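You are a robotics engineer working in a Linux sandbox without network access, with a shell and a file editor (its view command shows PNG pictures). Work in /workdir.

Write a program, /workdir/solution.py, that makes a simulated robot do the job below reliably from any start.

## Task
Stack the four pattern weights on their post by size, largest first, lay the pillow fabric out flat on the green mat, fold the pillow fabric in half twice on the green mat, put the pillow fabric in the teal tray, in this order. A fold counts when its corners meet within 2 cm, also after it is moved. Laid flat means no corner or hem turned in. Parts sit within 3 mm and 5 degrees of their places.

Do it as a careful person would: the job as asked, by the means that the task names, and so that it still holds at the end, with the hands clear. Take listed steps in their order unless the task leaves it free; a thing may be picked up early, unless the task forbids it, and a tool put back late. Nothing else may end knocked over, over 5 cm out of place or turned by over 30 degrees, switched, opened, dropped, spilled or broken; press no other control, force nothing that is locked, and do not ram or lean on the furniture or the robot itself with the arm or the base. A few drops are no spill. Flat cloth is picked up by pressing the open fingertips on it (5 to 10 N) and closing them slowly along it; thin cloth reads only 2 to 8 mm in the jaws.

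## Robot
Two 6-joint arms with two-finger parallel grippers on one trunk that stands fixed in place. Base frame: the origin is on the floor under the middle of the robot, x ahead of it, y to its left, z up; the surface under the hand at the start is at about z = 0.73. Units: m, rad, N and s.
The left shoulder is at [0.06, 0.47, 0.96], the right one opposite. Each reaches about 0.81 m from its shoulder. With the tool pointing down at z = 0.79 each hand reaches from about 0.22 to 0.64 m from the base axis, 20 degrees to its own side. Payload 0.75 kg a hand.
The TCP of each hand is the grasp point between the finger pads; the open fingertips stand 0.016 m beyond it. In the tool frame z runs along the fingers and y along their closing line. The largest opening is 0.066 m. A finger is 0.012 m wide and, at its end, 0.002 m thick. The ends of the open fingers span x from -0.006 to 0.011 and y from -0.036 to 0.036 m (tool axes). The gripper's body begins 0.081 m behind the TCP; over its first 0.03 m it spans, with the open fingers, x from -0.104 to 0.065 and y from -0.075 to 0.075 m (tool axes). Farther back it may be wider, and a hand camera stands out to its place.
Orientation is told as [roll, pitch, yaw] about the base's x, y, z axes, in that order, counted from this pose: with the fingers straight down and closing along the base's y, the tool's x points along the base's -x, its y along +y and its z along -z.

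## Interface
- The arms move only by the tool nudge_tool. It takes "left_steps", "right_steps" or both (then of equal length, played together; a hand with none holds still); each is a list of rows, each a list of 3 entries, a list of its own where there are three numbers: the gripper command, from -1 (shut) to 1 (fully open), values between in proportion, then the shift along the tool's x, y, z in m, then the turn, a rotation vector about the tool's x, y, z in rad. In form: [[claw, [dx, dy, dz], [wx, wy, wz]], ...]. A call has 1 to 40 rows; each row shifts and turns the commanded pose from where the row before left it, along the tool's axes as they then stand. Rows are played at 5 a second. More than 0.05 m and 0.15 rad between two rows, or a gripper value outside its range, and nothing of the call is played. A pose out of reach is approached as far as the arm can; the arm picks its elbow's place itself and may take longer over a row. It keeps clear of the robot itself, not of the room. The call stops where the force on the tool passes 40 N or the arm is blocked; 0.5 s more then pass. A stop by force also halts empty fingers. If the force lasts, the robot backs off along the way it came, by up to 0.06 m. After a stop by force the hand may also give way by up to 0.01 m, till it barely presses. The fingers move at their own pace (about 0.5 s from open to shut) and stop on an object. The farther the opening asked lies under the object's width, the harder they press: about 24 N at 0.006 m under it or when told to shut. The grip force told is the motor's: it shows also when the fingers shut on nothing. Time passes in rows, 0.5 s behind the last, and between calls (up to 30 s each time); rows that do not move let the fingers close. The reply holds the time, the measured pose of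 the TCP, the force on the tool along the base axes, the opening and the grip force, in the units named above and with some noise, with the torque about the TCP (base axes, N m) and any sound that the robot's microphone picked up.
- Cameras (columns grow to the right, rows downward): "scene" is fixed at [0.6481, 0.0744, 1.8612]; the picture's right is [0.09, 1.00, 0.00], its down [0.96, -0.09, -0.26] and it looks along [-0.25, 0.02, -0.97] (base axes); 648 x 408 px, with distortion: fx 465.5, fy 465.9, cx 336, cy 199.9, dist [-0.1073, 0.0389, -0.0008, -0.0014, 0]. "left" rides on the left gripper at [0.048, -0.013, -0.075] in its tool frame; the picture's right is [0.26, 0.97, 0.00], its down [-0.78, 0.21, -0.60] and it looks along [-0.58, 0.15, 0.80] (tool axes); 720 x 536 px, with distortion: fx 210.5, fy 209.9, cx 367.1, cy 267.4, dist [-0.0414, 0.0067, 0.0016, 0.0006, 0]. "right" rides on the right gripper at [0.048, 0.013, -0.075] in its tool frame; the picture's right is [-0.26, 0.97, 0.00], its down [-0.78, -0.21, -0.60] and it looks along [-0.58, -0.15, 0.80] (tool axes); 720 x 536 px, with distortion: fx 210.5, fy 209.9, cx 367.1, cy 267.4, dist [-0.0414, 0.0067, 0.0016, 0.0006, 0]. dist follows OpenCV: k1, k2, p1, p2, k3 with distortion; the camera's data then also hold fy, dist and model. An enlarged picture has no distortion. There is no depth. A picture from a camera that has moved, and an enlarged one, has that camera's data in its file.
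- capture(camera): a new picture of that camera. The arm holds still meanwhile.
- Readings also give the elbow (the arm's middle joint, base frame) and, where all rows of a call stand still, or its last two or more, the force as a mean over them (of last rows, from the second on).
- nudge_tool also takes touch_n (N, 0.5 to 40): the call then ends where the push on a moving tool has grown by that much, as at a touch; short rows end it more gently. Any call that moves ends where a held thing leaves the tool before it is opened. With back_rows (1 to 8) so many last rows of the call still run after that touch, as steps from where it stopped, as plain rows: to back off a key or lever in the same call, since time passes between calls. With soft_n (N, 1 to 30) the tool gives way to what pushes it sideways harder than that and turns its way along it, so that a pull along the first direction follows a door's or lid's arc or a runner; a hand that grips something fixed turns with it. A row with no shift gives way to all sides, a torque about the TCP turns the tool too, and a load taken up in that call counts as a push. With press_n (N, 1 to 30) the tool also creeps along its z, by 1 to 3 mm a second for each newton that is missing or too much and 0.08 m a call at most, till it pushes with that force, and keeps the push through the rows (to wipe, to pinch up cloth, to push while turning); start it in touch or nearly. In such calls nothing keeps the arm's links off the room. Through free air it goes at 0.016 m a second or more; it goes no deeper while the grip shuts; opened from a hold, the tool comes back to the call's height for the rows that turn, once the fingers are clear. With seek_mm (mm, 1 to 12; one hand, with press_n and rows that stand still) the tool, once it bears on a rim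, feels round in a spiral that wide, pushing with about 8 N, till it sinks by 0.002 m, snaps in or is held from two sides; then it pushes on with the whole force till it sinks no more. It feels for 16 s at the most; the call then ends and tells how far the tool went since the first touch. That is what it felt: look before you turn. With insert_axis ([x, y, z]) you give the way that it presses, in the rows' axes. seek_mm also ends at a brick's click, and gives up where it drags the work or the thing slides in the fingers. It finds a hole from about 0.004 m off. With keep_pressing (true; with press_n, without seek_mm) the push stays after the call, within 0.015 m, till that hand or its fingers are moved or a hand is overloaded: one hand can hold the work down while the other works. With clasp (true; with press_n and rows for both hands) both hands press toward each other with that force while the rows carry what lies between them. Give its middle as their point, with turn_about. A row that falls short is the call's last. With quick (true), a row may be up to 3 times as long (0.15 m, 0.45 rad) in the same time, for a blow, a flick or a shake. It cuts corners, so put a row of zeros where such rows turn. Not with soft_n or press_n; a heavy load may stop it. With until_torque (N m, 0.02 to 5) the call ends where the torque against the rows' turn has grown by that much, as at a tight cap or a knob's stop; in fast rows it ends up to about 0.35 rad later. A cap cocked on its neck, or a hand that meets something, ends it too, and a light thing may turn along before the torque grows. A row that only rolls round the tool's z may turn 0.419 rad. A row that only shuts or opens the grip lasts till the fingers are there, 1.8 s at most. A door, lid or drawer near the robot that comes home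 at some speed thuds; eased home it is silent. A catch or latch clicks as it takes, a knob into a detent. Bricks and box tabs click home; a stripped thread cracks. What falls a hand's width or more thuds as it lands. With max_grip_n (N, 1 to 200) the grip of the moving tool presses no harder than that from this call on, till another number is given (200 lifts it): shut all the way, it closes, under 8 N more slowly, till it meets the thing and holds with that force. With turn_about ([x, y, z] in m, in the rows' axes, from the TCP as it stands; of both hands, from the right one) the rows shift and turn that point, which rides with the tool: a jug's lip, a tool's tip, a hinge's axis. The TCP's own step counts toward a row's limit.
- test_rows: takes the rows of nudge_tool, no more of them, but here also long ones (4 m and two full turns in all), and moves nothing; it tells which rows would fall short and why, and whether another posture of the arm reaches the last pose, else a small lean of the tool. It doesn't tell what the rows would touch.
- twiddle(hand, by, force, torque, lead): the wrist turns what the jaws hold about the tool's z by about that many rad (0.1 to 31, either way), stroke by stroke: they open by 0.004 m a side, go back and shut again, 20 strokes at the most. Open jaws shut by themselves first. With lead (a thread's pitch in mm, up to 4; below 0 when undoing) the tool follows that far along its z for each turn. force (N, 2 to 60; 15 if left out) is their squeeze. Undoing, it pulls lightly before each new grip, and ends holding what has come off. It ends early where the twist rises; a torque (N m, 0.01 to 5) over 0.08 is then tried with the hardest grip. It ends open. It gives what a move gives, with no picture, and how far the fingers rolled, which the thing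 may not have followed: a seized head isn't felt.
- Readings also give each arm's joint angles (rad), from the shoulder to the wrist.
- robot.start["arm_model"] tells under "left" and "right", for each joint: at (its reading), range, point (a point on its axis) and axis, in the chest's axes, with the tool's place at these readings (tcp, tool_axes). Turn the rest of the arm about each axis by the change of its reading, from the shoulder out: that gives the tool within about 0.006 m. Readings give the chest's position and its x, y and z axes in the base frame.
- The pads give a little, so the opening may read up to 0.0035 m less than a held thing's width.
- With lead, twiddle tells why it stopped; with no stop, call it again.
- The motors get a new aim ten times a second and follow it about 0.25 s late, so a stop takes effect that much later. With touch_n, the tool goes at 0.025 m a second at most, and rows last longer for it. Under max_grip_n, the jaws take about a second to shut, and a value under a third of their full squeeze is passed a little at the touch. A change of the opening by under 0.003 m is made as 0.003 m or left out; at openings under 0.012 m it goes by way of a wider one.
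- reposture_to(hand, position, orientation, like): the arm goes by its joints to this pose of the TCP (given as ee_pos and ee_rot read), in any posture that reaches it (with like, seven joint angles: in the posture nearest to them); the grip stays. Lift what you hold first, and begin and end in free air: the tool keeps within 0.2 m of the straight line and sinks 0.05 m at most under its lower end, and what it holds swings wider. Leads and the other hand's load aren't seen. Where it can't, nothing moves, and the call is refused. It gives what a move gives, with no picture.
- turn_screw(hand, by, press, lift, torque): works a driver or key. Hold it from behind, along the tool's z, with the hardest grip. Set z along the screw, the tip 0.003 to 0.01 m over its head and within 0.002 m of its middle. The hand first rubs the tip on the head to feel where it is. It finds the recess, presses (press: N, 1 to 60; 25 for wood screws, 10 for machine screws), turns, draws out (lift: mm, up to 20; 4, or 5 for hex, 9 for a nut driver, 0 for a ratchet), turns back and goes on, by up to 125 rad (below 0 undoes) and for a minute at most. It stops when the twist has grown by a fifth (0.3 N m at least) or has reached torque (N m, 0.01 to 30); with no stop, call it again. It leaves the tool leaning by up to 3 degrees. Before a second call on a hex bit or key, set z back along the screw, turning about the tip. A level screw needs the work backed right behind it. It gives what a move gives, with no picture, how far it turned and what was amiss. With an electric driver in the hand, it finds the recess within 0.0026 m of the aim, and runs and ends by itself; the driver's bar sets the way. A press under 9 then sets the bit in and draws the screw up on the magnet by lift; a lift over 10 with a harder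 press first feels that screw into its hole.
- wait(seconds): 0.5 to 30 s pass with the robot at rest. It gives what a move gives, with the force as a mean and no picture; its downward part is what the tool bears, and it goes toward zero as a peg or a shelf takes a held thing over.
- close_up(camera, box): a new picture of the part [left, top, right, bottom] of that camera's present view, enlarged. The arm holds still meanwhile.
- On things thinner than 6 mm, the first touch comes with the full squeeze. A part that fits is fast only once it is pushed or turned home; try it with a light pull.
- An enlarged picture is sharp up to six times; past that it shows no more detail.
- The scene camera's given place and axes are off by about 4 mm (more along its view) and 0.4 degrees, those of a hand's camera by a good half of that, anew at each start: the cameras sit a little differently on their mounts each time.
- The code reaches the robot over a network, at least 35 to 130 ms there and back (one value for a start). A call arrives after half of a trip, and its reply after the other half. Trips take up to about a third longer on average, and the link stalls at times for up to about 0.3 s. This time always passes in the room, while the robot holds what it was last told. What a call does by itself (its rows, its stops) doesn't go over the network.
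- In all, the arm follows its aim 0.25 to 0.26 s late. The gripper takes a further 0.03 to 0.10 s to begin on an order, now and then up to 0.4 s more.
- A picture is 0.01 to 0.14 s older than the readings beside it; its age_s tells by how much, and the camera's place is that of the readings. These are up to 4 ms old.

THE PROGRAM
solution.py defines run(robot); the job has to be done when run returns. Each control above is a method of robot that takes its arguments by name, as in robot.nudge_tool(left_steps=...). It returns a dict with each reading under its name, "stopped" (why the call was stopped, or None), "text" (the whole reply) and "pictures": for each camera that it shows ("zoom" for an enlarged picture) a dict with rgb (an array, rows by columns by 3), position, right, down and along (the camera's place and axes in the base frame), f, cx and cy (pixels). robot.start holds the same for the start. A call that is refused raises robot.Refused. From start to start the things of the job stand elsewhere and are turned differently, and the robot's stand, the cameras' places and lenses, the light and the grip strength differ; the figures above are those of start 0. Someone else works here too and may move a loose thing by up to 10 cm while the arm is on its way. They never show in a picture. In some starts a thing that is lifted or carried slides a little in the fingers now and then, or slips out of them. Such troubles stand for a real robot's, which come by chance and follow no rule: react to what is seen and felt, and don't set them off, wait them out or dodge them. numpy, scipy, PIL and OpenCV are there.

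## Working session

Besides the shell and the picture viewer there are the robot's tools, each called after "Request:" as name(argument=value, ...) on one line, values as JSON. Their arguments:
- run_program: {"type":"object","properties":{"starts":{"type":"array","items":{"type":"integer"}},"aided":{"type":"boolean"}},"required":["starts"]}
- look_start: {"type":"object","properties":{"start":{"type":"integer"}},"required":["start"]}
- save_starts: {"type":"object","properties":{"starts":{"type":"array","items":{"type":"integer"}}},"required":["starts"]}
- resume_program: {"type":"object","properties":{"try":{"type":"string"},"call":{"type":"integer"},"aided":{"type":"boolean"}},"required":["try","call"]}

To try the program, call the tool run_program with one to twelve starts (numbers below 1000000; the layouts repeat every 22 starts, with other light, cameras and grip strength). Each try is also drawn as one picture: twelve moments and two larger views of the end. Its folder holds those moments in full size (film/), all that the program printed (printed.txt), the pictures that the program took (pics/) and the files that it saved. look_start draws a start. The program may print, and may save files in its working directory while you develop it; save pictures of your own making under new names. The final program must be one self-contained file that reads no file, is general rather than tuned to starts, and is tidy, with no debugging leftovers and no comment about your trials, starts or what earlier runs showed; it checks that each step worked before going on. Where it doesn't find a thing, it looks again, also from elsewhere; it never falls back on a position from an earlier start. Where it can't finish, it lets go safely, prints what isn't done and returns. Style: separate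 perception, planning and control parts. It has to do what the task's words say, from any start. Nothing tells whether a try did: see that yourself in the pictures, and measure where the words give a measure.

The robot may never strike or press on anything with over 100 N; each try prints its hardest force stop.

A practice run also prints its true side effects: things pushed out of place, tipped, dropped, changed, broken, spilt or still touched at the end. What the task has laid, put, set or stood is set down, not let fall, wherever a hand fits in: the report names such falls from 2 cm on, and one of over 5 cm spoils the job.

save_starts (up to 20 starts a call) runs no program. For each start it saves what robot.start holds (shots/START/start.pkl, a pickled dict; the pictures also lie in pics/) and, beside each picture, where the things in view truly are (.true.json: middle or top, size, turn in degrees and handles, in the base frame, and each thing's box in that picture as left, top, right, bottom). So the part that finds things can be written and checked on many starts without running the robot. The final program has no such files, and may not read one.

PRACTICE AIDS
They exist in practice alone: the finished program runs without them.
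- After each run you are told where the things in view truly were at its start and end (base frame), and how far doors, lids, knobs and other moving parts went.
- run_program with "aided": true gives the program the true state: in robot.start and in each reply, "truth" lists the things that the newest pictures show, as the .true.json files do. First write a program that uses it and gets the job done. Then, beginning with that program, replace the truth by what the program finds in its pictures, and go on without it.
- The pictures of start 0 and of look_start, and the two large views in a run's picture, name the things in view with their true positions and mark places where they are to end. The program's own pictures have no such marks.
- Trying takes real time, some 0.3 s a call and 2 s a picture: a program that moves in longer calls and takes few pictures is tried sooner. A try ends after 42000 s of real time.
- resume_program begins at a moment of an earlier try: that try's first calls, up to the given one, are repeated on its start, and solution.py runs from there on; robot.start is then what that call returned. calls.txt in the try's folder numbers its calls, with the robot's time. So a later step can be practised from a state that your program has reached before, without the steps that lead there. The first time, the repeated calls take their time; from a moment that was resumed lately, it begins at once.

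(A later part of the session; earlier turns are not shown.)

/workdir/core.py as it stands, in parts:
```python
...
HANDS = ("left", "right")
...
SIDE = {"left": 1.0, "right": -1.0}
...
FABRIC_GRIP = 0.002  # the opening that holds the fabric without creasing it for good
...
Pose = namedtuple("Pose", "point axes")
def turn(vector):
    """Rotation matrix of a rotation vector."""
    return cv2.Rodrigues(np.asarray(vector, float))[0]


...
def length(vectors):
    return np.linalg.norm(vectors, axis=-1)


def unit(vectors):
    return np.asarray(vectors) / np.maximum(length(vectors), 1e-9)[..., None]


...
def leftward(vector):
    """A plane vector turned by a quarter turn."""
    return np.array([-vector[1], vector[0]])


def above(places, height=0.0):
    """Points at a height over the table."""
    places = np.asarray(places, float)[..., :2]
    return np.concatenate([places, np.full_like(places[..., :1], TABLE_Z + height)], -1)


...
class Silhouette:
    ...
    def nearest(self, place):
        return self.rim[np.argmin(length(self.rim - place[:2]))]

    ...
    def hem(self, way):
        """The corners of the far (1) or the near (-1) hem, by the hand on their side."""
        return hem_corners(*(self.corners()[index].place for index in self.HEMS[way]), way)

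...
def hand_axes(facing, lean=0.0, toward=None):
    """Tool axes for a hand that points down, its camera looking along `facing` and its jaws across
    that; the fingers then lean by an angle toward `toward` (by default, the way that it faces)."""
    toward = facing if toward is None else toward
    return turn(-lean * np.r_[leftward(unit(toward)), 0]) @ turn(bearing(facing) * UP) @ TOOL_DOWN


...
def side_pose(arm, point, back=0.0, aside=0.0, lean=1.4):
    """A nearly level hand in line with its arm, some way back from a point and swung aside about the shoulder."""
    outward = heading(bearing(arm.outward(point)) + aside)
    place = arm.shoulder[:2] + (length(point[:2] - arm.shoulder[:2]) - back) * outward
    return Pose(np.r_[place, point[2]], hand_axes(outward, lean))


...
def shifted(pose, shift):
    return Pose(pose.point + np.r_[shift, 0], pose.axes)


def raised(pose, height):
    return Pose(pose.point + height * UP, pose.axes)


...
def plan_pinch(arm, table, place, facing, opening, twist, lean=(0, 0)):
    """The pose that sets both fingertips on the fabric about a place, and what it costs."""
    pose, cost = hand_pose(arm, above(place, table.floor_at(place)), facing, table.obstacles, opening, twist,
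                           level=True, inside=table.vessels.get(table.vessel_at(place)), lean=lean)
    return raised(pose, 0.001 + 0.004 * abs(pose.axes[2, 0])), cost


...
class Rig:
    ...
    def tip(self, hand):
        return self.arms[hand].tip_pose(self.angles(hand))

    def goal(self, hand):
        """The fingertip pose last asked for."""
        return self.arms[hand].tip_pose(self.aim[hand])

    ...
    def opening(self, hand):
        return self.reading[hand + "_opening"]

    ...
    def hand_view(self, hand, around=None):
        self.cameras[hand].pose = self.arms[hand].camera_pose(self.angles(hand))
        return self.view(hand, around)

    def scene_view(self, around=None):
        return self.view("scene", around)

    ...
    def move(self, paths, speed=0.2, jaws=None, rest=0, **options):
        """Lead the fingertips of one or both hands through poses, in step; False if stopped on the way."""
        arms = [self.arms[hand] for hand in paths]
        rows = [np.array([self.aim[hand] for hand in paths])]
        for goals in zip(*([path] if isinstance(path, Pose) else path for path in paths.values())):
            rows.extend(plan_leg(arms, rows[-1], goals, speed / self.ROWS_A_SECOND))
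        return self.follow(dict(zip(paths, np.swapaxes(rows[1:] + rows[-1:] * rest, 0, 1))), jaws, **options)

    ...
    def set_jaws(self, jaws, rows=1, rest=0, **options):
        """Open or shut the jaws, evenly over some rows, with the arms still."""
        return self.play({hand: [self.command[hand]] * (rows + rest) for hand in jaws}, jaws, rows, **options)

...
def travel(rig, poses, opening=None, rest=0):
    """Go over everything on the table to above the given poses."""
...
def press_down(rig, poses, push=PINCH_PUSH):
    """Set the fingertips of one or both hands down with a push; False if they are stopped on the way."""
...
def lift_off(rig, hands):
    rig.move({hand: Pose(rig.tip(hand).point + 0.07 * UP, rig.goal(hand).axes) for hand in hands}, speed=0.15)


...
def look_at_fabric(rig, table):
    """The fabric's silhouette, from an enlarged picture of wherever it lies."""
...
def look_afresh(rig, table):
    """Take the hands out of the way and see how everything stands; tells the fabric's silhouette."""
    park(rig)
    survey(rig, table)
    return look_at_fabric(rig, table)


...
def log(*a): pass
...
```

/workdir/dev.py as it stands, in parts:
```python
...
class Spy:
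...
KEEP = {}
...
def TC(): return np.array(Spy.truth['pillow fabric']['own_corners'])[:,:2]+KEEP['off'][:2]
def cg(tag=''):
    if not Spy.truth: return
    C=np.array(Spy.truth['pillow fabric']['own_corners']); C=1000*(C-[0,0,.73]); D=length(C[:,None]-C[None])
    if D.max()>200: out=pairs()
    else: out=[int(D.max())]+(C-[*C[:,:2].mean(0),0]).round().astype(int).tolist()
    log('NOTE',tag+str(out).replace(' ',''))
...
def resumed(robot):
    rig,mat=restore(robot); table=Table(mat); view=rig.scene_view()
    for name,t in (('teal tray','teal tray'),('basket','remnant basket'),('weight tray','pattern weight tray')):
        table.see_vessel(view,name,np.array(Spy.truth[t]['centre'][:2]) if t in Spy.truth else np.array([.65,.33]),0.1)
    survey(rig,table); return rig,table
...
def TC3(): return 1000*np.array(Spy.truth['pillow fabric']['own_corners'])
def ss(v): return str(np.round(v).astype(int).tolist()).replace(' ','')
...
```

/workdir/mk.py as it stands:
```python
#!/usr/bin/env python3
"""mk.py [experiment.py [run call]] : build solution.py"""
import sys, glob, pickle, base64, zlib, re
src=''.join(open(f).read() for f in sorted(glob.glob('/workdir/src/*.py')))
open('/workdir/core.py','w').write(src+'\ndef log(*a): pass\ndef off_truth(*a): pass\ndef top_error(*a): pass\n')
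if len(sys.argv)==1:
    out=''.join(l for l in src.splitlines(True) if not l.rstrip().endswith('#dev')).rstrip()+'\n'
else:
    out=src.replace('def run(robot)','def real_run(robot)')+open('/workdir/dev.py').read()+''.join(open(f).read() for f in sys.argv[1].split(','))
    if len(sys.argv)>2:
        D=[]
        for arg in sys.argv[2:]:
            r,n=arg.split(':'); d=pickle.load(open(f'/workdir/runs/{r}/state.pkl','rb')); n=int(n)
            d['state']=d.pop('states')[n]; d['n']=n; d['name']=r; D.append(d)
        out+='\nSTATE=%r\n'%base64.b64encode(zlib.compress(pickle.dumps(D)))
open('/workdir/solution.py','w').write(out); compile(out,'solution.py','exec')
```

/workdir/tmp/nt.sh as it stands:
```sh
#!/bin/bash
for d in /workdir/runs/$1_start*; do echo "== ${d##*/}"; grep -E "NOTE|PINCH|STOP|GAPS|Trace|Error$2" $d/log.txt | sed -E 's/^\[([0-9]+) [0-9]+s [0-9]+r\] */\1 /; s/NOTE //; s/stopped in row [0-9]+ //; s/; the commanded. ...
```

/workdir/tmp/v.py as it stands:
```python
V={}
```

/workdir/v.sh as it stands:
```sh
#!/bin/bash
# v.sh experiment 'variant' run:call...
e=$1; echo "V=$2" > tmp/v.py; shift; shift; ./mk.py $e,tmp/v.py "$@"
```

```bash
cd /workdir; cat e24.py e26.py; for r in 065 066 067 068; do bash tmp/nt.sh $r | cut -c1-700; done
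```

```text
def side_look(rig,tag):
    rig.hand_view('right'); rig.hand_view('left'); cg(tag)
def pour_across(rig, table, seen):
    hand, bite = "left", 0.036
    drop = FABRIC_SIZE[1] - bite
    corners = seen.hem(-1)
    across = unit(corners["left"].place - corners["right"].place); ahead = -leftward(across)
    grip = scoop(rig, table, hand, seen.nearest(corners[hand].place + 0.08 * ahead), -across, bite)
    facings, (inside, inset) = {hand: facing_of(grip)}, np.array([-across, ahead]) @ (grip.point[:2] - corners[hand].place)
    x=0.39
    rig.move({'right': Pose(above((0.3,-0.3),0.2),hand_axes(heading(1.2),0.3))})
    carry(rig, table, facings, [{hand: above((x, y), h)} for y, h in ((0.17, 0.2), (0.17, drop + 0.045), (0.17, drop + 0.015))], 0.15, rest=3)
    side_look(rig,'hang'); fab()
    carry(rig, table, facings, [{hand: above((x, 0.17 - y), drop + h)} for y, h in ((0.115, -0.065), (0.22, -0.15), (0.26, -0.2))], 0.15, rest=1)
    lower = look_at_fabric(rig, table); cg('laid'); mark()
    corner = lower.tip_toward(across - ahead).place
    way = unit(corner - lower.nearest(corner - 0.14 * across))
    swing = wrapped(bearing(way) - bearing(across))
    log('NOTE', f'inside {inside:.3f} inset {inset:.3f} swing {swing:.2f}')
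    facing = heading(bearing(facings[hand]) + swing)
    end = corner - inset * leftward(way) - inside * way
    axes = reaching(rig.arms[hand], above(end, 0.03), facing).axes
    rig.move({hand: [Pose(above(end - short * way, height), axes) for short, height in ((0.085, 0.11), (0.012, 0.03), (0.0, 0.008))]}, 0.12)
    where(rig, hand); side_look(rig,'down'); moved()
    rig.move({hand: shifted(rig.goal(hand), 0.032 * way)}, speed=0.04, jaws={hand: FULL_OPENING})
    side_look(rig,'open')
    rig.move({hand: raised(rig.goal(hand), 0.06)}); side_look(rig,'off')
def main(robot):
    rig,table=resumed(robot); seen=look_at_fabric(rig,table); cg('F1')
    c=seen.hem(-1)['left']; pin=seen.box.place((0.055,0)); way=unit(c.place-pin); mark()
    stroke(rig,table,{'left':(c.place-0.055*way,0.025*way),'right':(pin,np.zeros(2))}); park(rig); seen=look_at_fabric(rig,table); cg('iron'); moved()
    pour_across(rig,table,seen); park(rig); seen=look_at_fabric(rig,table); moved(); cg('F2')
    ahead,across=seen.box.axes.T
    stroke(rig,table,{'left':(seen.box.place((0,0.05)),0.07*across),'right':(seen.box.place((0,-0.095)),np.zeros(2))}); park(rig); seen=look_at_fabric(rig,table); cg('iron2'); moved()
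    put_in_tray(rig,table,seen,1); park(rig); look_at_fabric(rig,table); cg('END')
def try_scoop(rig,table,hand,hem,inward,push,lift,top,moving,opening=0.046):
    arm=rig.arms[hand]; facing = leftward(inward) * np.copysign(1, leftward(inward) @ arm.outward(hem))
    level, cost = plan_pinch(arm, table, hem + (opening / 2-0.008) * inward, facing, opening, twist=0.0)
    widths = np.linspace(opening, FABRIC_GRIP, 10); tilts = np.minimum(lift / widths, top)
    first,*path=[Pose(level.point + np.r_[moving*(opening - width) * inward, tilt * width] / 2, turn(-tilt * np.r_[leftward(inward), 0]) @ level.axes) for width, tilt in zip(widths, tilts)]
    travel(rig,{hand:first},opening); press_down(rig,{hand:first},push)
    if rig.push(hand)<push-2: rig.move({hand:raised(rig.goal(hand),(rig.push(hand)-push)/3000)})
    f0=rig.push(hand); z0=rig.tip(hand).point[2]; d=rig.goal(hand).point-first.point
    rig.move({hand:[Pose(p.point+d,p.axes) for p in path]},jaws={hand:FABRIC_GRIP}); f1=rig.push(hand); grip=Pose(rig.tip(hand).point,level.axes)
    rig.move({hand:raised(grip,0.03)}); rig.hand_view(hand)
    C=np.array(Spy.truth['pillow fabric']['own_corners']); k=np.argsort(length(C[:,:2]-hem))[:2]
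    log('NOTE',hand[0],push,lift,top,moving,f'F {f0} {f1} z {1000*(z0-.73):.1f} {1000*(grip.point[2]-.73):.1f} o {1000*rig.opening(hand):.1f}',(1000*(C[sorted(k),2]-.73)).round())
    rig.move({hand:raised(grip,0.006)}); unscoop(rig,hand,-inward,0.055)
def main(robot):
    rig,table=resumed(robot)
    for v in V:
        seen=look_at_fabric(rig,table); cg(); C=seen.hem(-1)
        for hand in HANDS:
            way = unit(C[OTHER[hand]].place - C[hand].place); ahead = SIDE[hand] * leftward(way)
            try_scoop(rig,table,hand,seen.nearest(C[hand].place+0.04*ahead),way,*v)
        park(rig)
== 065_start8
216 {'inset': 0.003}|225 STOP (left hand): LT|227 Pl0.0039|228 up[19,[12,-6,1],[-2,0,3],[-7,-2,1],[-3,7,2]]|231 [19,[12,-6,1],[-1,0,3],[-7,-2,1],[-3,7,2]]|235 [24,[13,3,17],[-1,-1,28],[-7,-8,9],[-6,6,26]]|239 [25,[12,-1,42],[1,2,38],[-8,-1,38],[-5,0,23]]|243 [21,[12,-5,5],[0,4,7],[-8,-8,5],[-4,10,6]]|251 END[22,[12,-5,5],[0,4,8],[-8,-8,5],[-4,10,7]]|
== 066_start8
114 GAPS [424, 308, 435, 298, 544, 508]|114 oooo 12 12|114 FLAT 141|114 GAPS [424, 308, 435, 298, 544, 508]|126 GAPS [427, 308, 433, 308, 530, 529]|137 GAPS [427, 311, 433, 310, 535, 525]|148 GAPS [431, 308, 435, 309, 533, 530]|155 Pl0.0083|155 Pr0.0023|156 STOP (left hand): LT|160 [[2,-12,25],[11,-11,28]]|162 Pl0.0023|162 Pr0.0023|163 [[-1,9,1],[-5,-9,2]]|165 Pl0.0023|165 Pr0.0021|171 FOLD[[-1,9,1],[-5,-10,2]]|171 size 7.0 21.0 1.016|184 SW[[9,2,1],[-10,4,2]]|190 Pl0.0083|190 Pr0.0087|192 [29,[7,-7,13],[5,2,37],[-6,0,12],[-6,5,10]]|194 Pl0.003|194 Pr0.0035|195 [21,[6,-6,1],[-12,-3,2],[0,2,1],[6,8,1]]|197 Pl0.0035|197 Pr0.0032|203 FOLD[19,[6,-6,1],[-12,-2,3],[0,0,1],[5,8,1]]|203 size 14.0 2.
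== 067_start8
205 {'flap': 0.018}|213 STOP (left hand): LT|215 Pl0.0053|218 [17,[6,-4,1],[-6,8,4],[-4,-6,1],[2,1,1]]|221 [14,[7,0,38],[-6,2,31],[-3,-1,40],[2,0,32]]|223 [20,[7,0,6],[-6,9,8],[-5,-11,6],[3,3,5]]|236 END[16,[7,0,5],[-8,5,8],[-3,-6,5],[3,2,5]]|
== 068_start8
205 {'flap': -0.005, 'end': 0.185, 'out': 0.025, 'open': 0.05}|214 Pl0.0039|217 [19,[6,-5,1],[-11,3,4],[0,-3,1],[5,5,1]]|219 [20,[9,4,5],[-8,4,14],[-5,-12,1],[4,4,6]]|221 [18,[8,-1,5],[-8,6,8],[-5,-10,6],[5,6,5]]|230 END[18,[8,-1,5],[-8,6,8],[-5,-10,6],[5,6,5]]|
```

```bash
cd /workdir; cat > e61.py <<'EOF'
def shot(rig,tag,h='right',top=False):
    if h: rig.hand_view(h)
    if top: rig.scene_view(above(np.array([[.27,-.25],[.55,.25]])))
    C=TC3(); mv=KEEP['mv']; st=KEEP['st']; o=1000*np.r_[KEEP['off'][:2],-.73]
    log('NOTE',tag,'mv',ss(C[mv[0]]-C[st[0]]),ss(C[mv[1]]-C[mv[0]]),'st',ss(C[st[0]]+o),ss(C[st[1]]-C[st[0]]),'o%.1f'%(1000*rig.opening('right')))
def main(robot):
    rig,table=resumed(robot); log('NOTE',str(V).replace("'",'').replace(' ','')); h='right'
    if 'u' not in KEEP:
        k=np.argsort(TC()[:,1]); KEEP.update(mv=sorted(k[:2]),st=sorted(k[2:])); Q=TC()[KEEP['mv']]; low=TC()[KEEP['st']].mean(0)
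        u=unit(low-Q.mean(0)); a=-leftward(u); c=(Q@u).min()*u+(Q@a).mean()*a; w=V.get('w',0.052); inset=V.get('inset',0.065); KEEP['u']=u
        pose,cost=plan_pinch(rig.arms[h],table,c-inset*a+(w/2-0.003)*u,a,w,0.0); axes=pose.axes; p=pose.point[:2]
        rig.move({'left':side_pose(rig.arms['left'],above((0.36,0.2),0.12),lean=0.9)})
        travel(rig,{h:pose},w); press_down(rig,{h:pose},8.0); rig.set_jaws({h:FABRIC_GRIP},rows=7); rig.move({h:raised(pose,0.03)},speed=0.06); shot(rig,'U')
        rig.move({h:[Pose(above(p+d*u,z),axes) for d,z in ((-0.02,0.12),(0,0.21))]},speed=0.1,rest=2); shot(rig,'up',top=True); rig.hand_view('left')
        low=TC()[KEEP['st']].mean(0); end=low-inset*a-(w-0.003)*u; KEEP['end']=end
        rig.move({h:[Pose(above(end-d*u,z),axes) for d,z in ((0.08,0.16),(0.01,0.08),(0,0.04))]},speed=0.08,rest=2); shot(rig,'down',top=True); rig.hand_view('left'); log('NOTE at',Spy.n)
    u=KEEP['u']; axes=rig.goal(h).axes; end=KEEP['end']
    for d,z,o in V.get('rel',[(0,0.015,0.002),(-0.014,0.015,0.03),(-0.032,0.015,0.066),(0.01,0.02,0.066)]):
        rig.move({h:Pose(above(end+d*u,z),axes)},speed=0.04,jaws={h:o}); shot(rig,f'{d},{z}')
    lift_off(rig,[h]); look_afresh(rig,table); shot(rig,'F2',None); cg('END')
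EOF
./v.sh e61.py '{}' 098_start7:156
```

```text
(no output)
```

Request:
resume_program(try="098_start7", call=156, aided=true)

```text
start 7: the program ran to its end; ended at 268 s after 39 calls; force stops 0; side effects: none; picture: runs/107_start7/film.png
truly, at the start (base frame, m): weight post middle [0.573, -0.366, 0.772], turned 131.0 degrees; large pattern weight middle [0.403, -0.447, 0.744], turned -94.0 degrees; medium pattern weight middle [0.324, -0.37, 0.744], turned 111.0 degrees; small pattern weight middle [0.325, -0.443, 0.744], turned 1.0 degrees; tiny pattern weight middle [0.408, -0.371, 0.744], turned -94.0 degrees; pillow fabric middle [0.65, 0.318, 0.753], its own corners [[0.746, 0.395, 0.745], [0.574, 0.422, 0.739], [0.54, 0.251, 0.739], [0.741, 0.222, 0.747]], 27% lying open; green mat top [0.475, -0.025, 0.73], turned 90.0 degrees; fabric tray top [0.394, 0.366, 0.734], turned -94.0 degrees; pattern weight tray middle [0.358, -0.414, 0.736], turned -94.0 degrees; teal tray middle [0.394, 0.366, 0.75], turned -94.0 degrees; remnant basket middle [0.65, 0.315, 0.76], turned -100.0 degrees
truly, at the end (base frame, m): weight post middle [0.573, -0.366, 0.772], turned 131.0 degrees; large pattern weight middle [0.403, -0.447, 0.744], turned -94.0 degrees; medium pattern weight middle [0.324, -0.37, 0.744], turned 111.0 degrees; small pattern weight middle [0.325, -0.443, 0.744], turned 1.0 degrees; tiny pattern weight middle [0.408, -0.371, 0.744], turned -94.0 degrees; pillow fabric middle [0.425, -0.048, 0.738], its own corners [[0.476, -0.134, 0.733], [0.477, 0.081, 0.731], [0.485, 0.083, 0.733], [0.456, 0.073, 0.736]], 30% lying open; green mat top [0.475, -0.025, 0.73], turned 90.0 degrees; fabric tray top [0.394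, 0.366, 0.734], turned -94.0 degrees; pattern weight tray middle [0.358, -0.414, 0.736], turned -94.0 degrees; teal tray middle [0.394, 0.366, 0.75], turned -94.0 degrees
```

```bash
cd /workdir; bash tmp/nt.sh 107; R=0.16 python3 tmp/hv.py 107 4 7:160-200
```

```text
== 107_start7
158 {}|164 STOP (right hand): LT|166 U mv [-2,-433,0] [-23,13,10] st [469,205,1] [7,4,2] o2.3|170 up mv [27,-411,52] [-69,71,142] st [474,116,1] [8,0,2] o2.3|174 down mv [-14,-217,2] [-17,126,30] st [474,115,1] [8,1,2] o2.3|175 at 175|177 0,0.015 mv [-14,-217,2] [-16,128,26] st [474,115,1] [8,1,2] o2.3|179 -0.014,0.015 mv [-14,-218,2] [-10,200,22] st [474,116,1] [8,1,2] o30.4|181 -0.032,0.015 mv [-1,-215,2] [-21,207,1] st [469,90,1] [8,1,2] o65.7|183 0.01,0.02 mv [-1,-215,2] [-20,207,3] st [469,90,1] [8,2,2] o65.9|186 STOP None|189 STOP None|195 F2 mv [-1,-215,2] [-20,207,3] st [469,90,1] [8,2,2] o65.9|195 END[-1,-215,2][-29,-10,3]|
```

View /workdir/tmp/a.png

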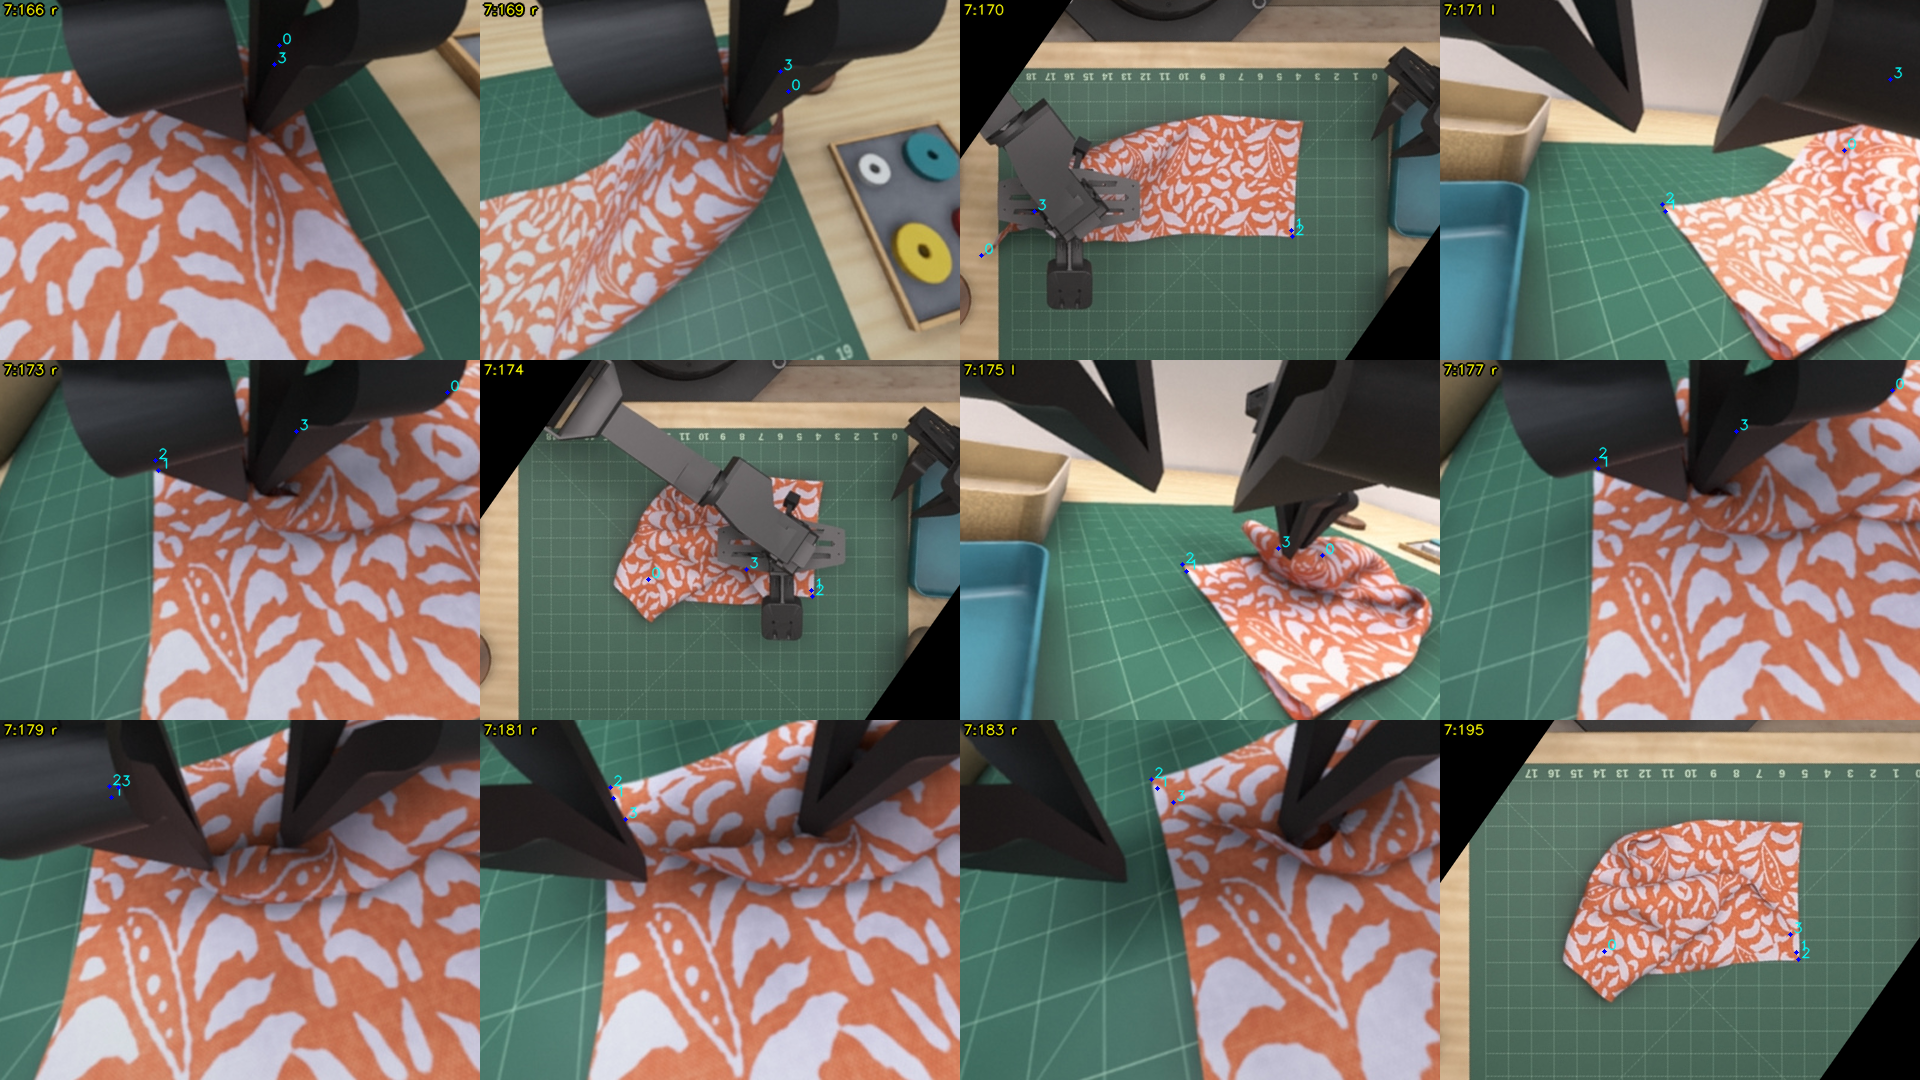

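```bash
cd /workdir; cat e56.py; bash tmp/nt.sh 100 | cut -c1-700; cat > e62.py <<'EOF'
def shot(rig,tag,hs='',top=False):
    for h in HANDS:
        if h[0] in hs: rig.hand_view(h)
    if top: rig.scene_view(above(np.array([[.27,-.15],[.6,.15]])))
    C=TC3(); mv=KEEP['mv']; st=KEEP['st']; o=1000*np.r_[KEEP['off'][:2],-.73]
    log('NOTE',tag,'mv',ss(C[mv[0]]-C[st[0]]),ss(C[mv[1]]-C[mv[0]]),'st',ss(C[st[0]]+o),ss(C[st[1]]-C[st[0]]),'o%.1f,%.1f'%tuple(1000*rig.opening(h) for h in HANDS))
def main(robot):
    rig,table=resumed(robot); log('NOTE',str(V).replace("'",'').replace(' ',''))
    if 'u' not in KEEP:
        seen=look_at_fabric(rig,table); k=np.argsort(TC()[:,0]); KEEP.update(mv=sorted(k[:2]),st=sorted(k[2:])); shot(rig,'0')
        C=seen.hem(-1); F=seen.hem(1); u=unit(sum(F[h].place-C[h].place for h in HANDS)); KEEP['u']=u; a=leftward(u); w=V.get('w',0.054); out=V.get('out',0.006); tilt=V.get('tilt',0.05); lean=V.get('lean',0.5)
        ph=min(HANDS,key=lambda h:length(C[h].place-TC()[KEEP['mv'][0]])); KEEP['ph']=ph; G={}
        for h in HANDS:
            inset=V.get('inset',(0.014,0.018))[h!=ph]; edge=seen.nearest(C[h].place-SIDE[h]*inset*a-0.005*u)
            axes=turn(-tilt*np.r_[a,0])@hand_axes(-SIDE[h]*a,lean)
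            G[h]=Pose(above(edge+(w/2-out)*u,0.0035+0.004*np.sin(lean)),axes)
        travel(rig,G,w); press_down(rig,G,V.get('push',8.0)); shot(rig,'set','lr')
        rig.move({h:shifted(rig.goal(h),V.get('follow',1)*w/2*u) for h in HANDS},speed=0.016,jaws=dict.fromkeys(HANDS,FABRIC_GRIP)); P0={h:rig.tip(h).point[:2] for h in HANDS}
        AX={h:hand_axes(-SIDE[h]*a,lean) for h in HANDS}
        rig.move({h:Pose(above(P0[h],0.03),AX[h]) for h in HANDS},speed=0.06,rest=1); shot(rig,'U','lr'); log('NOTE at',Spy.n)
        if V.get('stop')==1: return
        mid=(P0['left']+P0['right'])/2; R={h:0.98*(P0[h]-mid) for h in HANDS}; back=V.get('x',0.28)-mid[0]
        rig.move({h:[Pose(above(mid+R[h]+d*u,z),AX[h]) for d,z in ((back,0.12),(back,0.19))] for h in HANDS},speed=0.1,rest=2); shot(rig,'up',ph[0],top=True)
        low=TC()[KEEP['st']].mean(0); end=low-SIDE[ph]*V.get('inset',(0.014,))[0]*a-V.get('short',0.05)*u-R[ph]; KEEP['end']={h:end+R[h] for h in HANDS}
        rig.move({h:[Pose(above(end+R[h]-d*u,z),AX[h]) for d,z in ((0.07,0.15),(0.005,0.08),(0,0.04))] for h in HANDS},speed=0.08,rest=2); shot(rig,'down','lr',top=True); log('NOTE at',Spy.n)
    u=KEEP['u']; end=KEEP['end']
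    for d,z,o in V.get('rel',[(0,0.025,0.002),(-0.014,0.025,0.03),(-0.032,0.025,0.066),(0.01,0.03,0.066)]):
        rig.move({h:Pose(above(end[h]+d*u,z),rig.goal(h).axes) for h in HANDS},speed=0.04,jaws=dict.fromkeys(HANDS,o)); shot(rig,f'{d},{z}','lr')
    lift_off(rig,HANDS); look_afresh(rig,table); shot(rig,'F2'); cg('END')
EOF
./v.sh e62.py '{}' 100_start7:170
```

```text
def snap(rig): rig.scene_view(above(np.array([[.45,0],[.46,.01]])))
def main(robot):
    rig,table=resumed(robot); log('NOTE',str(V).replace("'",'').replace(' ','')); seen=look_at_fabric(rig,table); two('')
    if V.get('turn'):
        paths={h:[] for h in HANDS}; lying=seen.box; R=V['turn']
        for share,h in product(np.linspace(0,1,12),HANDS):
            stage=Rectangle((1-share)*lying.middle+share*np.array([0.45,0.02]),None,(1-share)*lying.yaw-share*1.5); place=stage.place((0.0,SIDE[h]*(R+0.003*share)))
            pose,_=hand_pose(rig.arms[h],above(place,0.002),heading(stage.yaw+0.75-0.75*SIDE[h]),table.obstacles,STROKING_JAWS,lean=0.3*rig.arms[h].outward(place)); paths[h].append(raised(pose,0.005*length(pose.axes[2,:2])))
        swivel(rig,paths); seen=look_afresh(rig,table); two('SW'); log('NOTE at',Spy.n)
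    halves(); ends=np.array([c.place for c in seen.corners()])[np.array([(2,3),(0,1)])].mean(1)
    pleat=Pleat(V.get('w',0.066),V.get('push',14.),(0.0029,0.02)); fold=Fold(pleat,np.array([seen.box.size[0]/2,0]))
    grips={h:plan_crease(rig.arms[h],table,seen,ends[::int(SIDE[h])],pleat,Hold(i,l,0.)) for h,i,l in zip(HANDS,V['in'],V['lean'])}
    travel(rig,grips,pleat.width); grips=centre_on_crease(rig,grips); grips={h:shifted(g,[b/1000,0]) for (h,g),b in zip(grips.items(),V.get('b',(0,0)))}
    grips=take_pleats(rig,grips,pleat,np.array([0,0.004])); way=V.get('way',-1); goal=Rectangle(np.array([0.33 if way<0 else 0.53,0.02]),None,0.)
    up,down=plan_trail(grips,fold,goal,way); rig.move(up,speed=0.12,rest=2); snap(rig); cg('up'); [rig.hand_view(h) for h in HANDS]
    rig.move(down,speed=0.12,rest=2); snap(rig); md('down',[-way,0])
    unscoop(rig,HANDS,way*goal.axes[:,0],0.03); look_afresh(rig,table); md('END',[-way,0])
== 100_start7
158 {turn:0.14,in:(0.012,0.028),lean:(0.5,0.55),b:(0,0)}|160  0-3[-2,-7,-2]1-2[-4,-9,-1]|170 SW 0-3[-7,0,-2]1-2[-10,3,-1]|170 at 170|173 axis 0.82 2 0.04|174 axis 0.69 -3 0.0|177 STOP (left hand): LT|179 Pl0.0038|179 Pr0.0023|181 up[157,[-34,77,1],[38,56,1],[7,-59,34],[-11,-73,44]]|187 down 172 r[30,-22,-16]t[-9,153,-13]z[0,29,1,1]|193 END 169 r[30,-20,-16]t[-8,152,-14]z[0,29,1,1]|
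```

Request:
resume_program(try="100_start7", call=170, aided=true)

```text
start 7: the program ran to its end; ended at 275 s after 39 calls; force stops 0; side effects: none; picture: runs/108_start7/film.png
truly, at the start (base frame, m): weight post middle [0.573, -0.366, 0.772], turned 131.0 degrees; large pattern weight middle [0.403, -0.447, 0.744], turned -94.0 degrees; medium pattern weight middle [0.324, -0.37, 0.744], turned 111.0 degrees; small pattern weight middle [0.325, -0.443, 0.744], turned 1.0 degrees; tiny pattern weight middle [0.408, -0.371, 0.744], turned -94.0 degrees; pillow fabric middle [0.65, 0.318, 0.753], its own corners [[0.746, 0.395, 0.745], [0.574, 0.422, 0.739], [0.54, 0.251, 0.739], [0.741, 0.222, 0.747]], 27% lying open; green mat top [0.475, -0.025, 0.73], turned 90.0 degrees; fabric tray top [0.394, 0.366, 0.734], turned -94.0 degrees; pattern weight tray middle [0.358, -0.414, 0.736], turned -94.0 degrees; teal tray middle [0.394, 0.366, 0.75], turned -94.0 degrees; remnant basket middle [0.65, 0.315, 0.76], turned -100.0 degrees
truly, at the end (base frame, m): weight post middle [0.573, -0.366, 0.772], turned 131.0 degrees; large pattern weight middle [0.403, -0.447, 0.744], turned -94.0 degrees; medium pattern weight middle [0.324, -0.37, 0.744], turned 111.0 degrees; small pattern weight middle [0.325, -0.443, 0.744], turned 1.0 degrees; tiny pattern weight middle [0.408, -0.371, 0.744], turned -94.0 degrees; pillow fabric middle [0.479, 0.015, 0.735], its own corners [[0.584, -0.048, 0.745], [0.587, -0.032, 0.731], [0.596, -0.034, 0.732], [0.6, -0.04, 0.732]], 28% lying open; green mat top [0.475, -0.025, 0.73], turned 90.0 degrees; fabric tray top [0.394, 0.366, 0.734], turned -94.0 degrees; pattern weight tray middle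 [0.358, -0.414, 0.736], turned -94.0 degrees; teal tray middle [0.394, 0.366, 0.75], turned -94.0 degrees
```

```bash
cd /workdir; bash tmp/nt.sh 108; R=0.18 python3 tmp/hv.py 108 5 7:170-230
```

```text
== 108_start7
172 {}|174 0 mv [-434,-55,0] [7,0,2] st [673,-13,1] [10,-3,1] o6.1,5.3|177 STOP None|179 set mv [-434,-55,0] [8,0,2] st [673,-13,1] [9,-3,1] o54.1,54.5|183 U mv [-388,-33,15] [3,0,28] st [660,-19,1] [10,-3,1] o4.0,2.7|183 at 183|188 up mv [-297,-13,182] [2,-1,28] st [581,-37,1] [8,-4,1] o4.0,2.7|192 down mv [-44,-9,30] [2,-1,28] st [581,-37,1] [8,-4,1] o4.0,2.7|192 at 192|195 0,0.025 mv [-48,-12,10] [2,0,27] st [581,-37,1] [9,-4,2] o4.0,2.7|198 -0.014,0.025 mv [-59,-15,3] [-11,-3,24] st [581,-33,1] [9,-4,1] o29.8,29.6|201 -0.032,0.025 mv [-68,-21,3] [-1,-6,21] st [578,-23,1] [10,-2,1] o65.9,65.9|204 0.01,0.03 mv [-3,-16,14] [16,8,-13] st [579,-23,1] [9,-2,1] o65.9,65.9|209 F2 mv [-3,-16,14] [16,8,-13] st [579,-23,1] [9,-2,1] o65.9,65.9|209 END[22,[-8,-10,15],[-5,6,1],[4,4,2],[8,-2,2]]|
```

View /workdir/tmp/a.png

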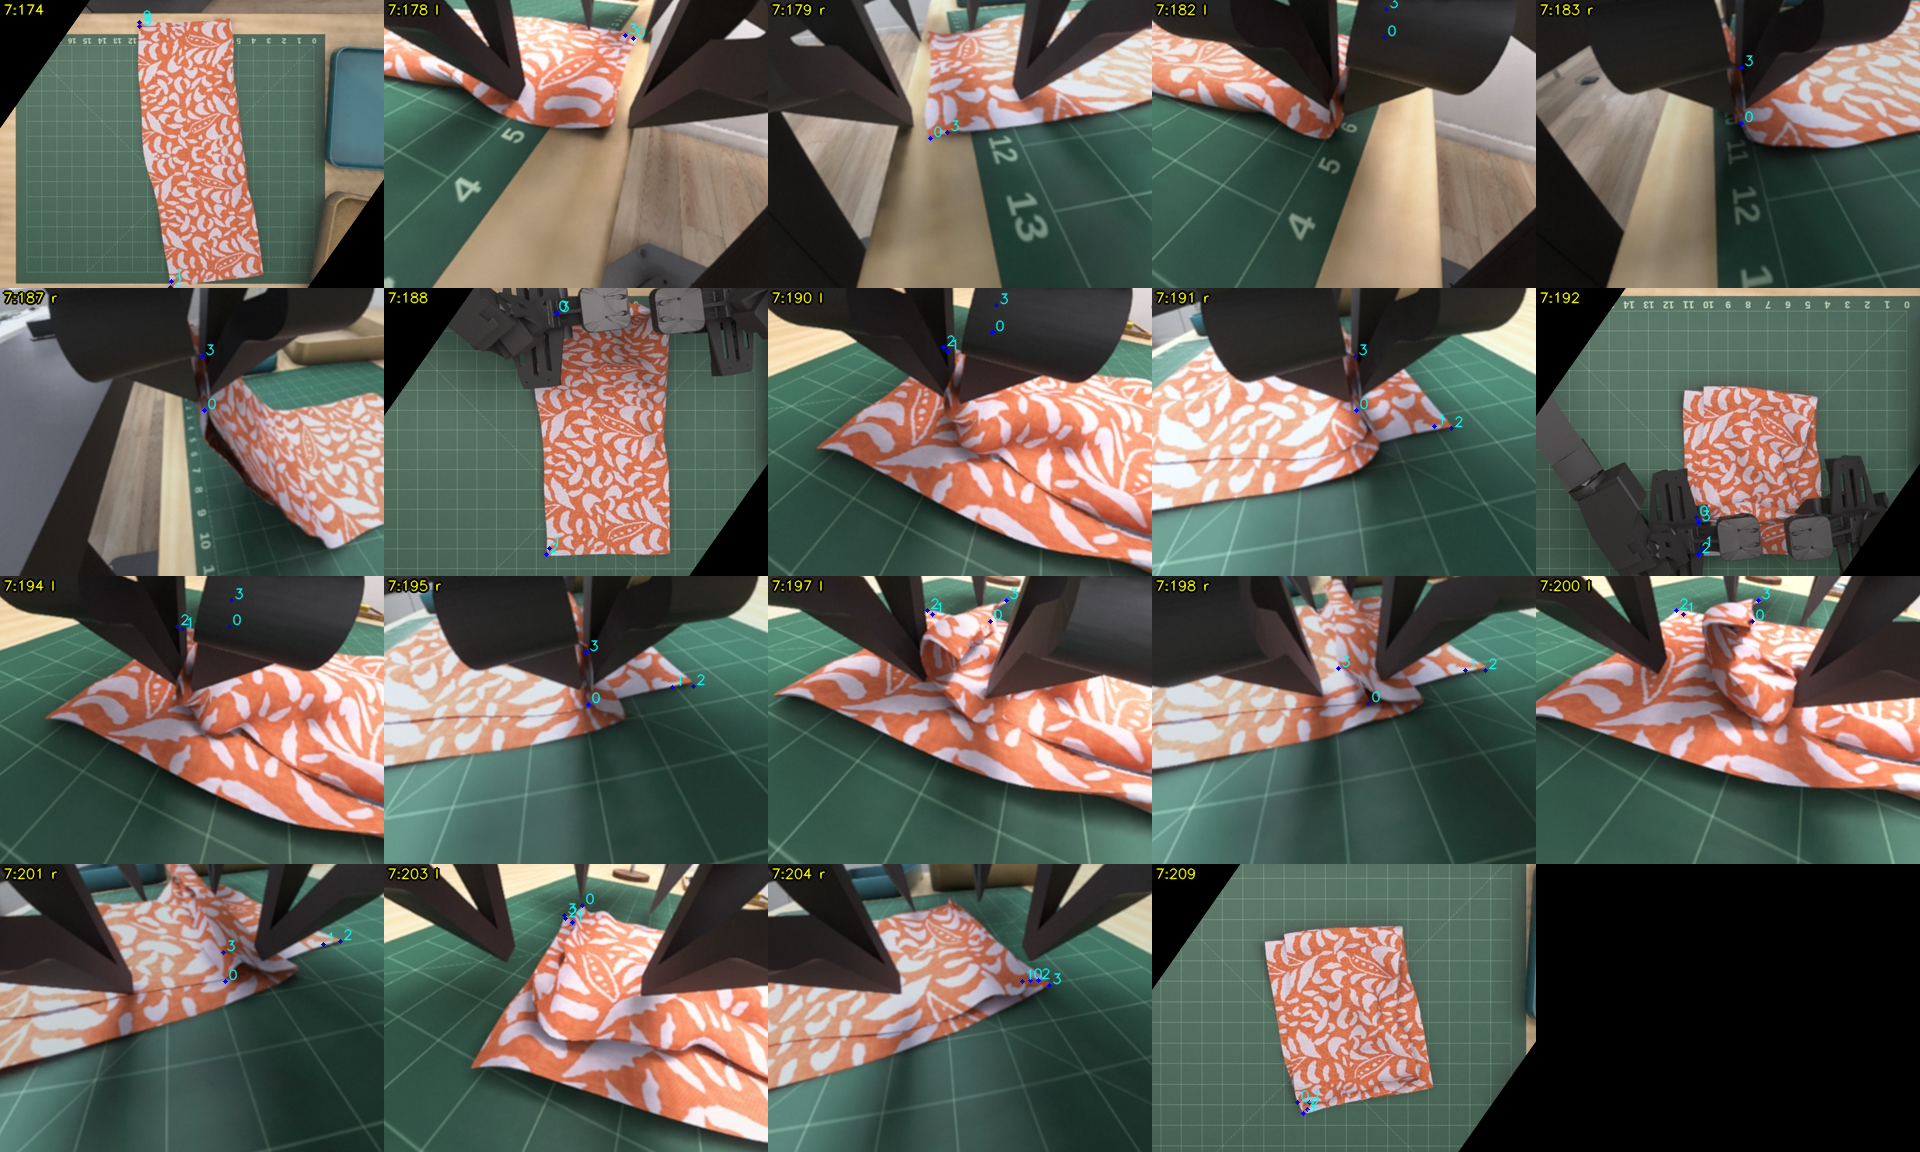

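```bash
cd /workdir; grep -m3 "out of reach" runs/108_start7/log.txt | cut -c1-400; grep -E "^\[17[6-9].*(left|right) \[" runs/108_start7/log.txt | cut -c1-170; sed -n 1,75p src/75_fabric.py
```

```text
[177 246s 14r]    >> nudge_tool ["left hand out of reach, approached as far as the arm can: row 3 (row 3: the arm would meet the robot's body; short by 0.004 m and 0.017 rad)"]
def look_at_fabric(rig, table):
    """The fabric's silhouette, from an enlarged picture of wherever it lies."""
    for _ in range(3):
        extent = fabric_extent(rig.scene_view())
        if extent is not None:
            top = TopView(rig.scene_view(above(extent.grown(0.05).corners)), extent.middle,
                          length(extent.size) / 2 + 0.05, 0.001, table.floor_at(extent.middle) + 0.003)
            for patch in fabric_patches(top):
                fab(); log('   seen', round(top.area(patch), 4), Silhouette(top, patch).box)  #dev
                return Silhouette(top, patch)
    raise Mishap("the fabric is not to be seen")


def look_afresh(rig, table):
    """Take the hands out of the way and see how everything stands; tells the fabric's silhouette."""
    park(rig)
    survey(rig, table)
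    return look_at_fabric(rig, table)


def take_tip(rig, table, hand, tip, bite, later):
    """Pinch a tip of the fabric after a close look at it; its middle line is to run in another direction later.

    Tells the grip."""
    arm, swing = rig.arms[hand], wrapped(bearing(later) - bearing(tip.inward))
    pose, cost = plan_bite(arm, table, tip, bite, swing)
    if cost > 10:
        raise Mishap("a tip of the fabric is out of reach")
    if not travel(rig, {hand: pose}, bite.opening):
        raise Mishap("a hand was stopped on its way")
    if table.vessel_at(tip.place) == "basket":
        return gather(rig, hand, pose)
    tip, _ = tip_near(rig.hand_view(hand), tip)
    closer, cost = plan_bite(arm, table, tip, bite, swing)
    log('closer', (1000 * (closer.point - pose.point)).round(), round(cost, 2))  #dev
    return grip_on(tip, pinch(rig, hand, closer if cost < 10 else pose))


def span_of(rig):
    return float(length(rig.goal("left").point - rig.goal("right").point))


def hang_from(rig, hand, place):
    """Lift the fabric clear of everything by one hand, and bring it over a place."""
    arm, start = rig.arms[hand], rig.goal(hand)
    rig.move({hand: [reaching(arm, np.maximum(start.point, above(start.point, 0.15)), facing_of(start)),
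                     reaching(arm, above(arm.within(start.point, 0.58), 0.56)),
                     reaching(arm, above(arm.within(place, 0.7), 0.55))]}, speed=0.24, rest=2)


def trail(rig, hand, stations):
    """Trail the fabric from the other hand's side across the mat; stations tell the way gone and the height."""
    hang_from(rig, hand, np.array([0.42, -0.15 * SIDE[hand]]))
    first = rig.goal(hand).point[:2]
    rig.move({hand: [reaching(rig.arms[hand], above(first + (0.0, SIDE[hand] * way), height)) for way, height in stations]})


def set_down(rig, table):
    """Lay whatever fabric the hands hold on the mat, and let go of it."""
    hands = [hand for hand in HANDS if rig.jaws[hand] <= FABRIC_GRIP]
    if len(hands) == 2:
        stations = [held_across(table.mat, -0.05, np.clip(span_of(rig), 0.22, 0.34), height) for height in (0.2, 0.02)]
        rig.move(plan_carry(rig.arms, table, {hand: facing_of(rig.goal(hand)) for hand in HANDS}, stations))
    elif hands:
        park(rig, [OTHER[hands[0]]])
        trail(rig, hands[0], [(0.0, 0.42), (0.3, 0.1), (0.32, 0.02)])
    if hands:
        let_go(rig, hands, 0.05)


def hold_out(rig, table, spot, grips, way, stations):
    """Carry the held edge of the fabric through stations, as it is to be laid down going ahead (1) or back (-1)."""
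    ahead, across = spot.axes.T
    facings = {hand: heading(bearing(-way * ahead - SIDE[hand] * across) + grips[hand].skew) for hand in HANDS}
    carry(rig, table, facings, [held_across(spot, *station) for station in stations], 0.15, rest=2)
```

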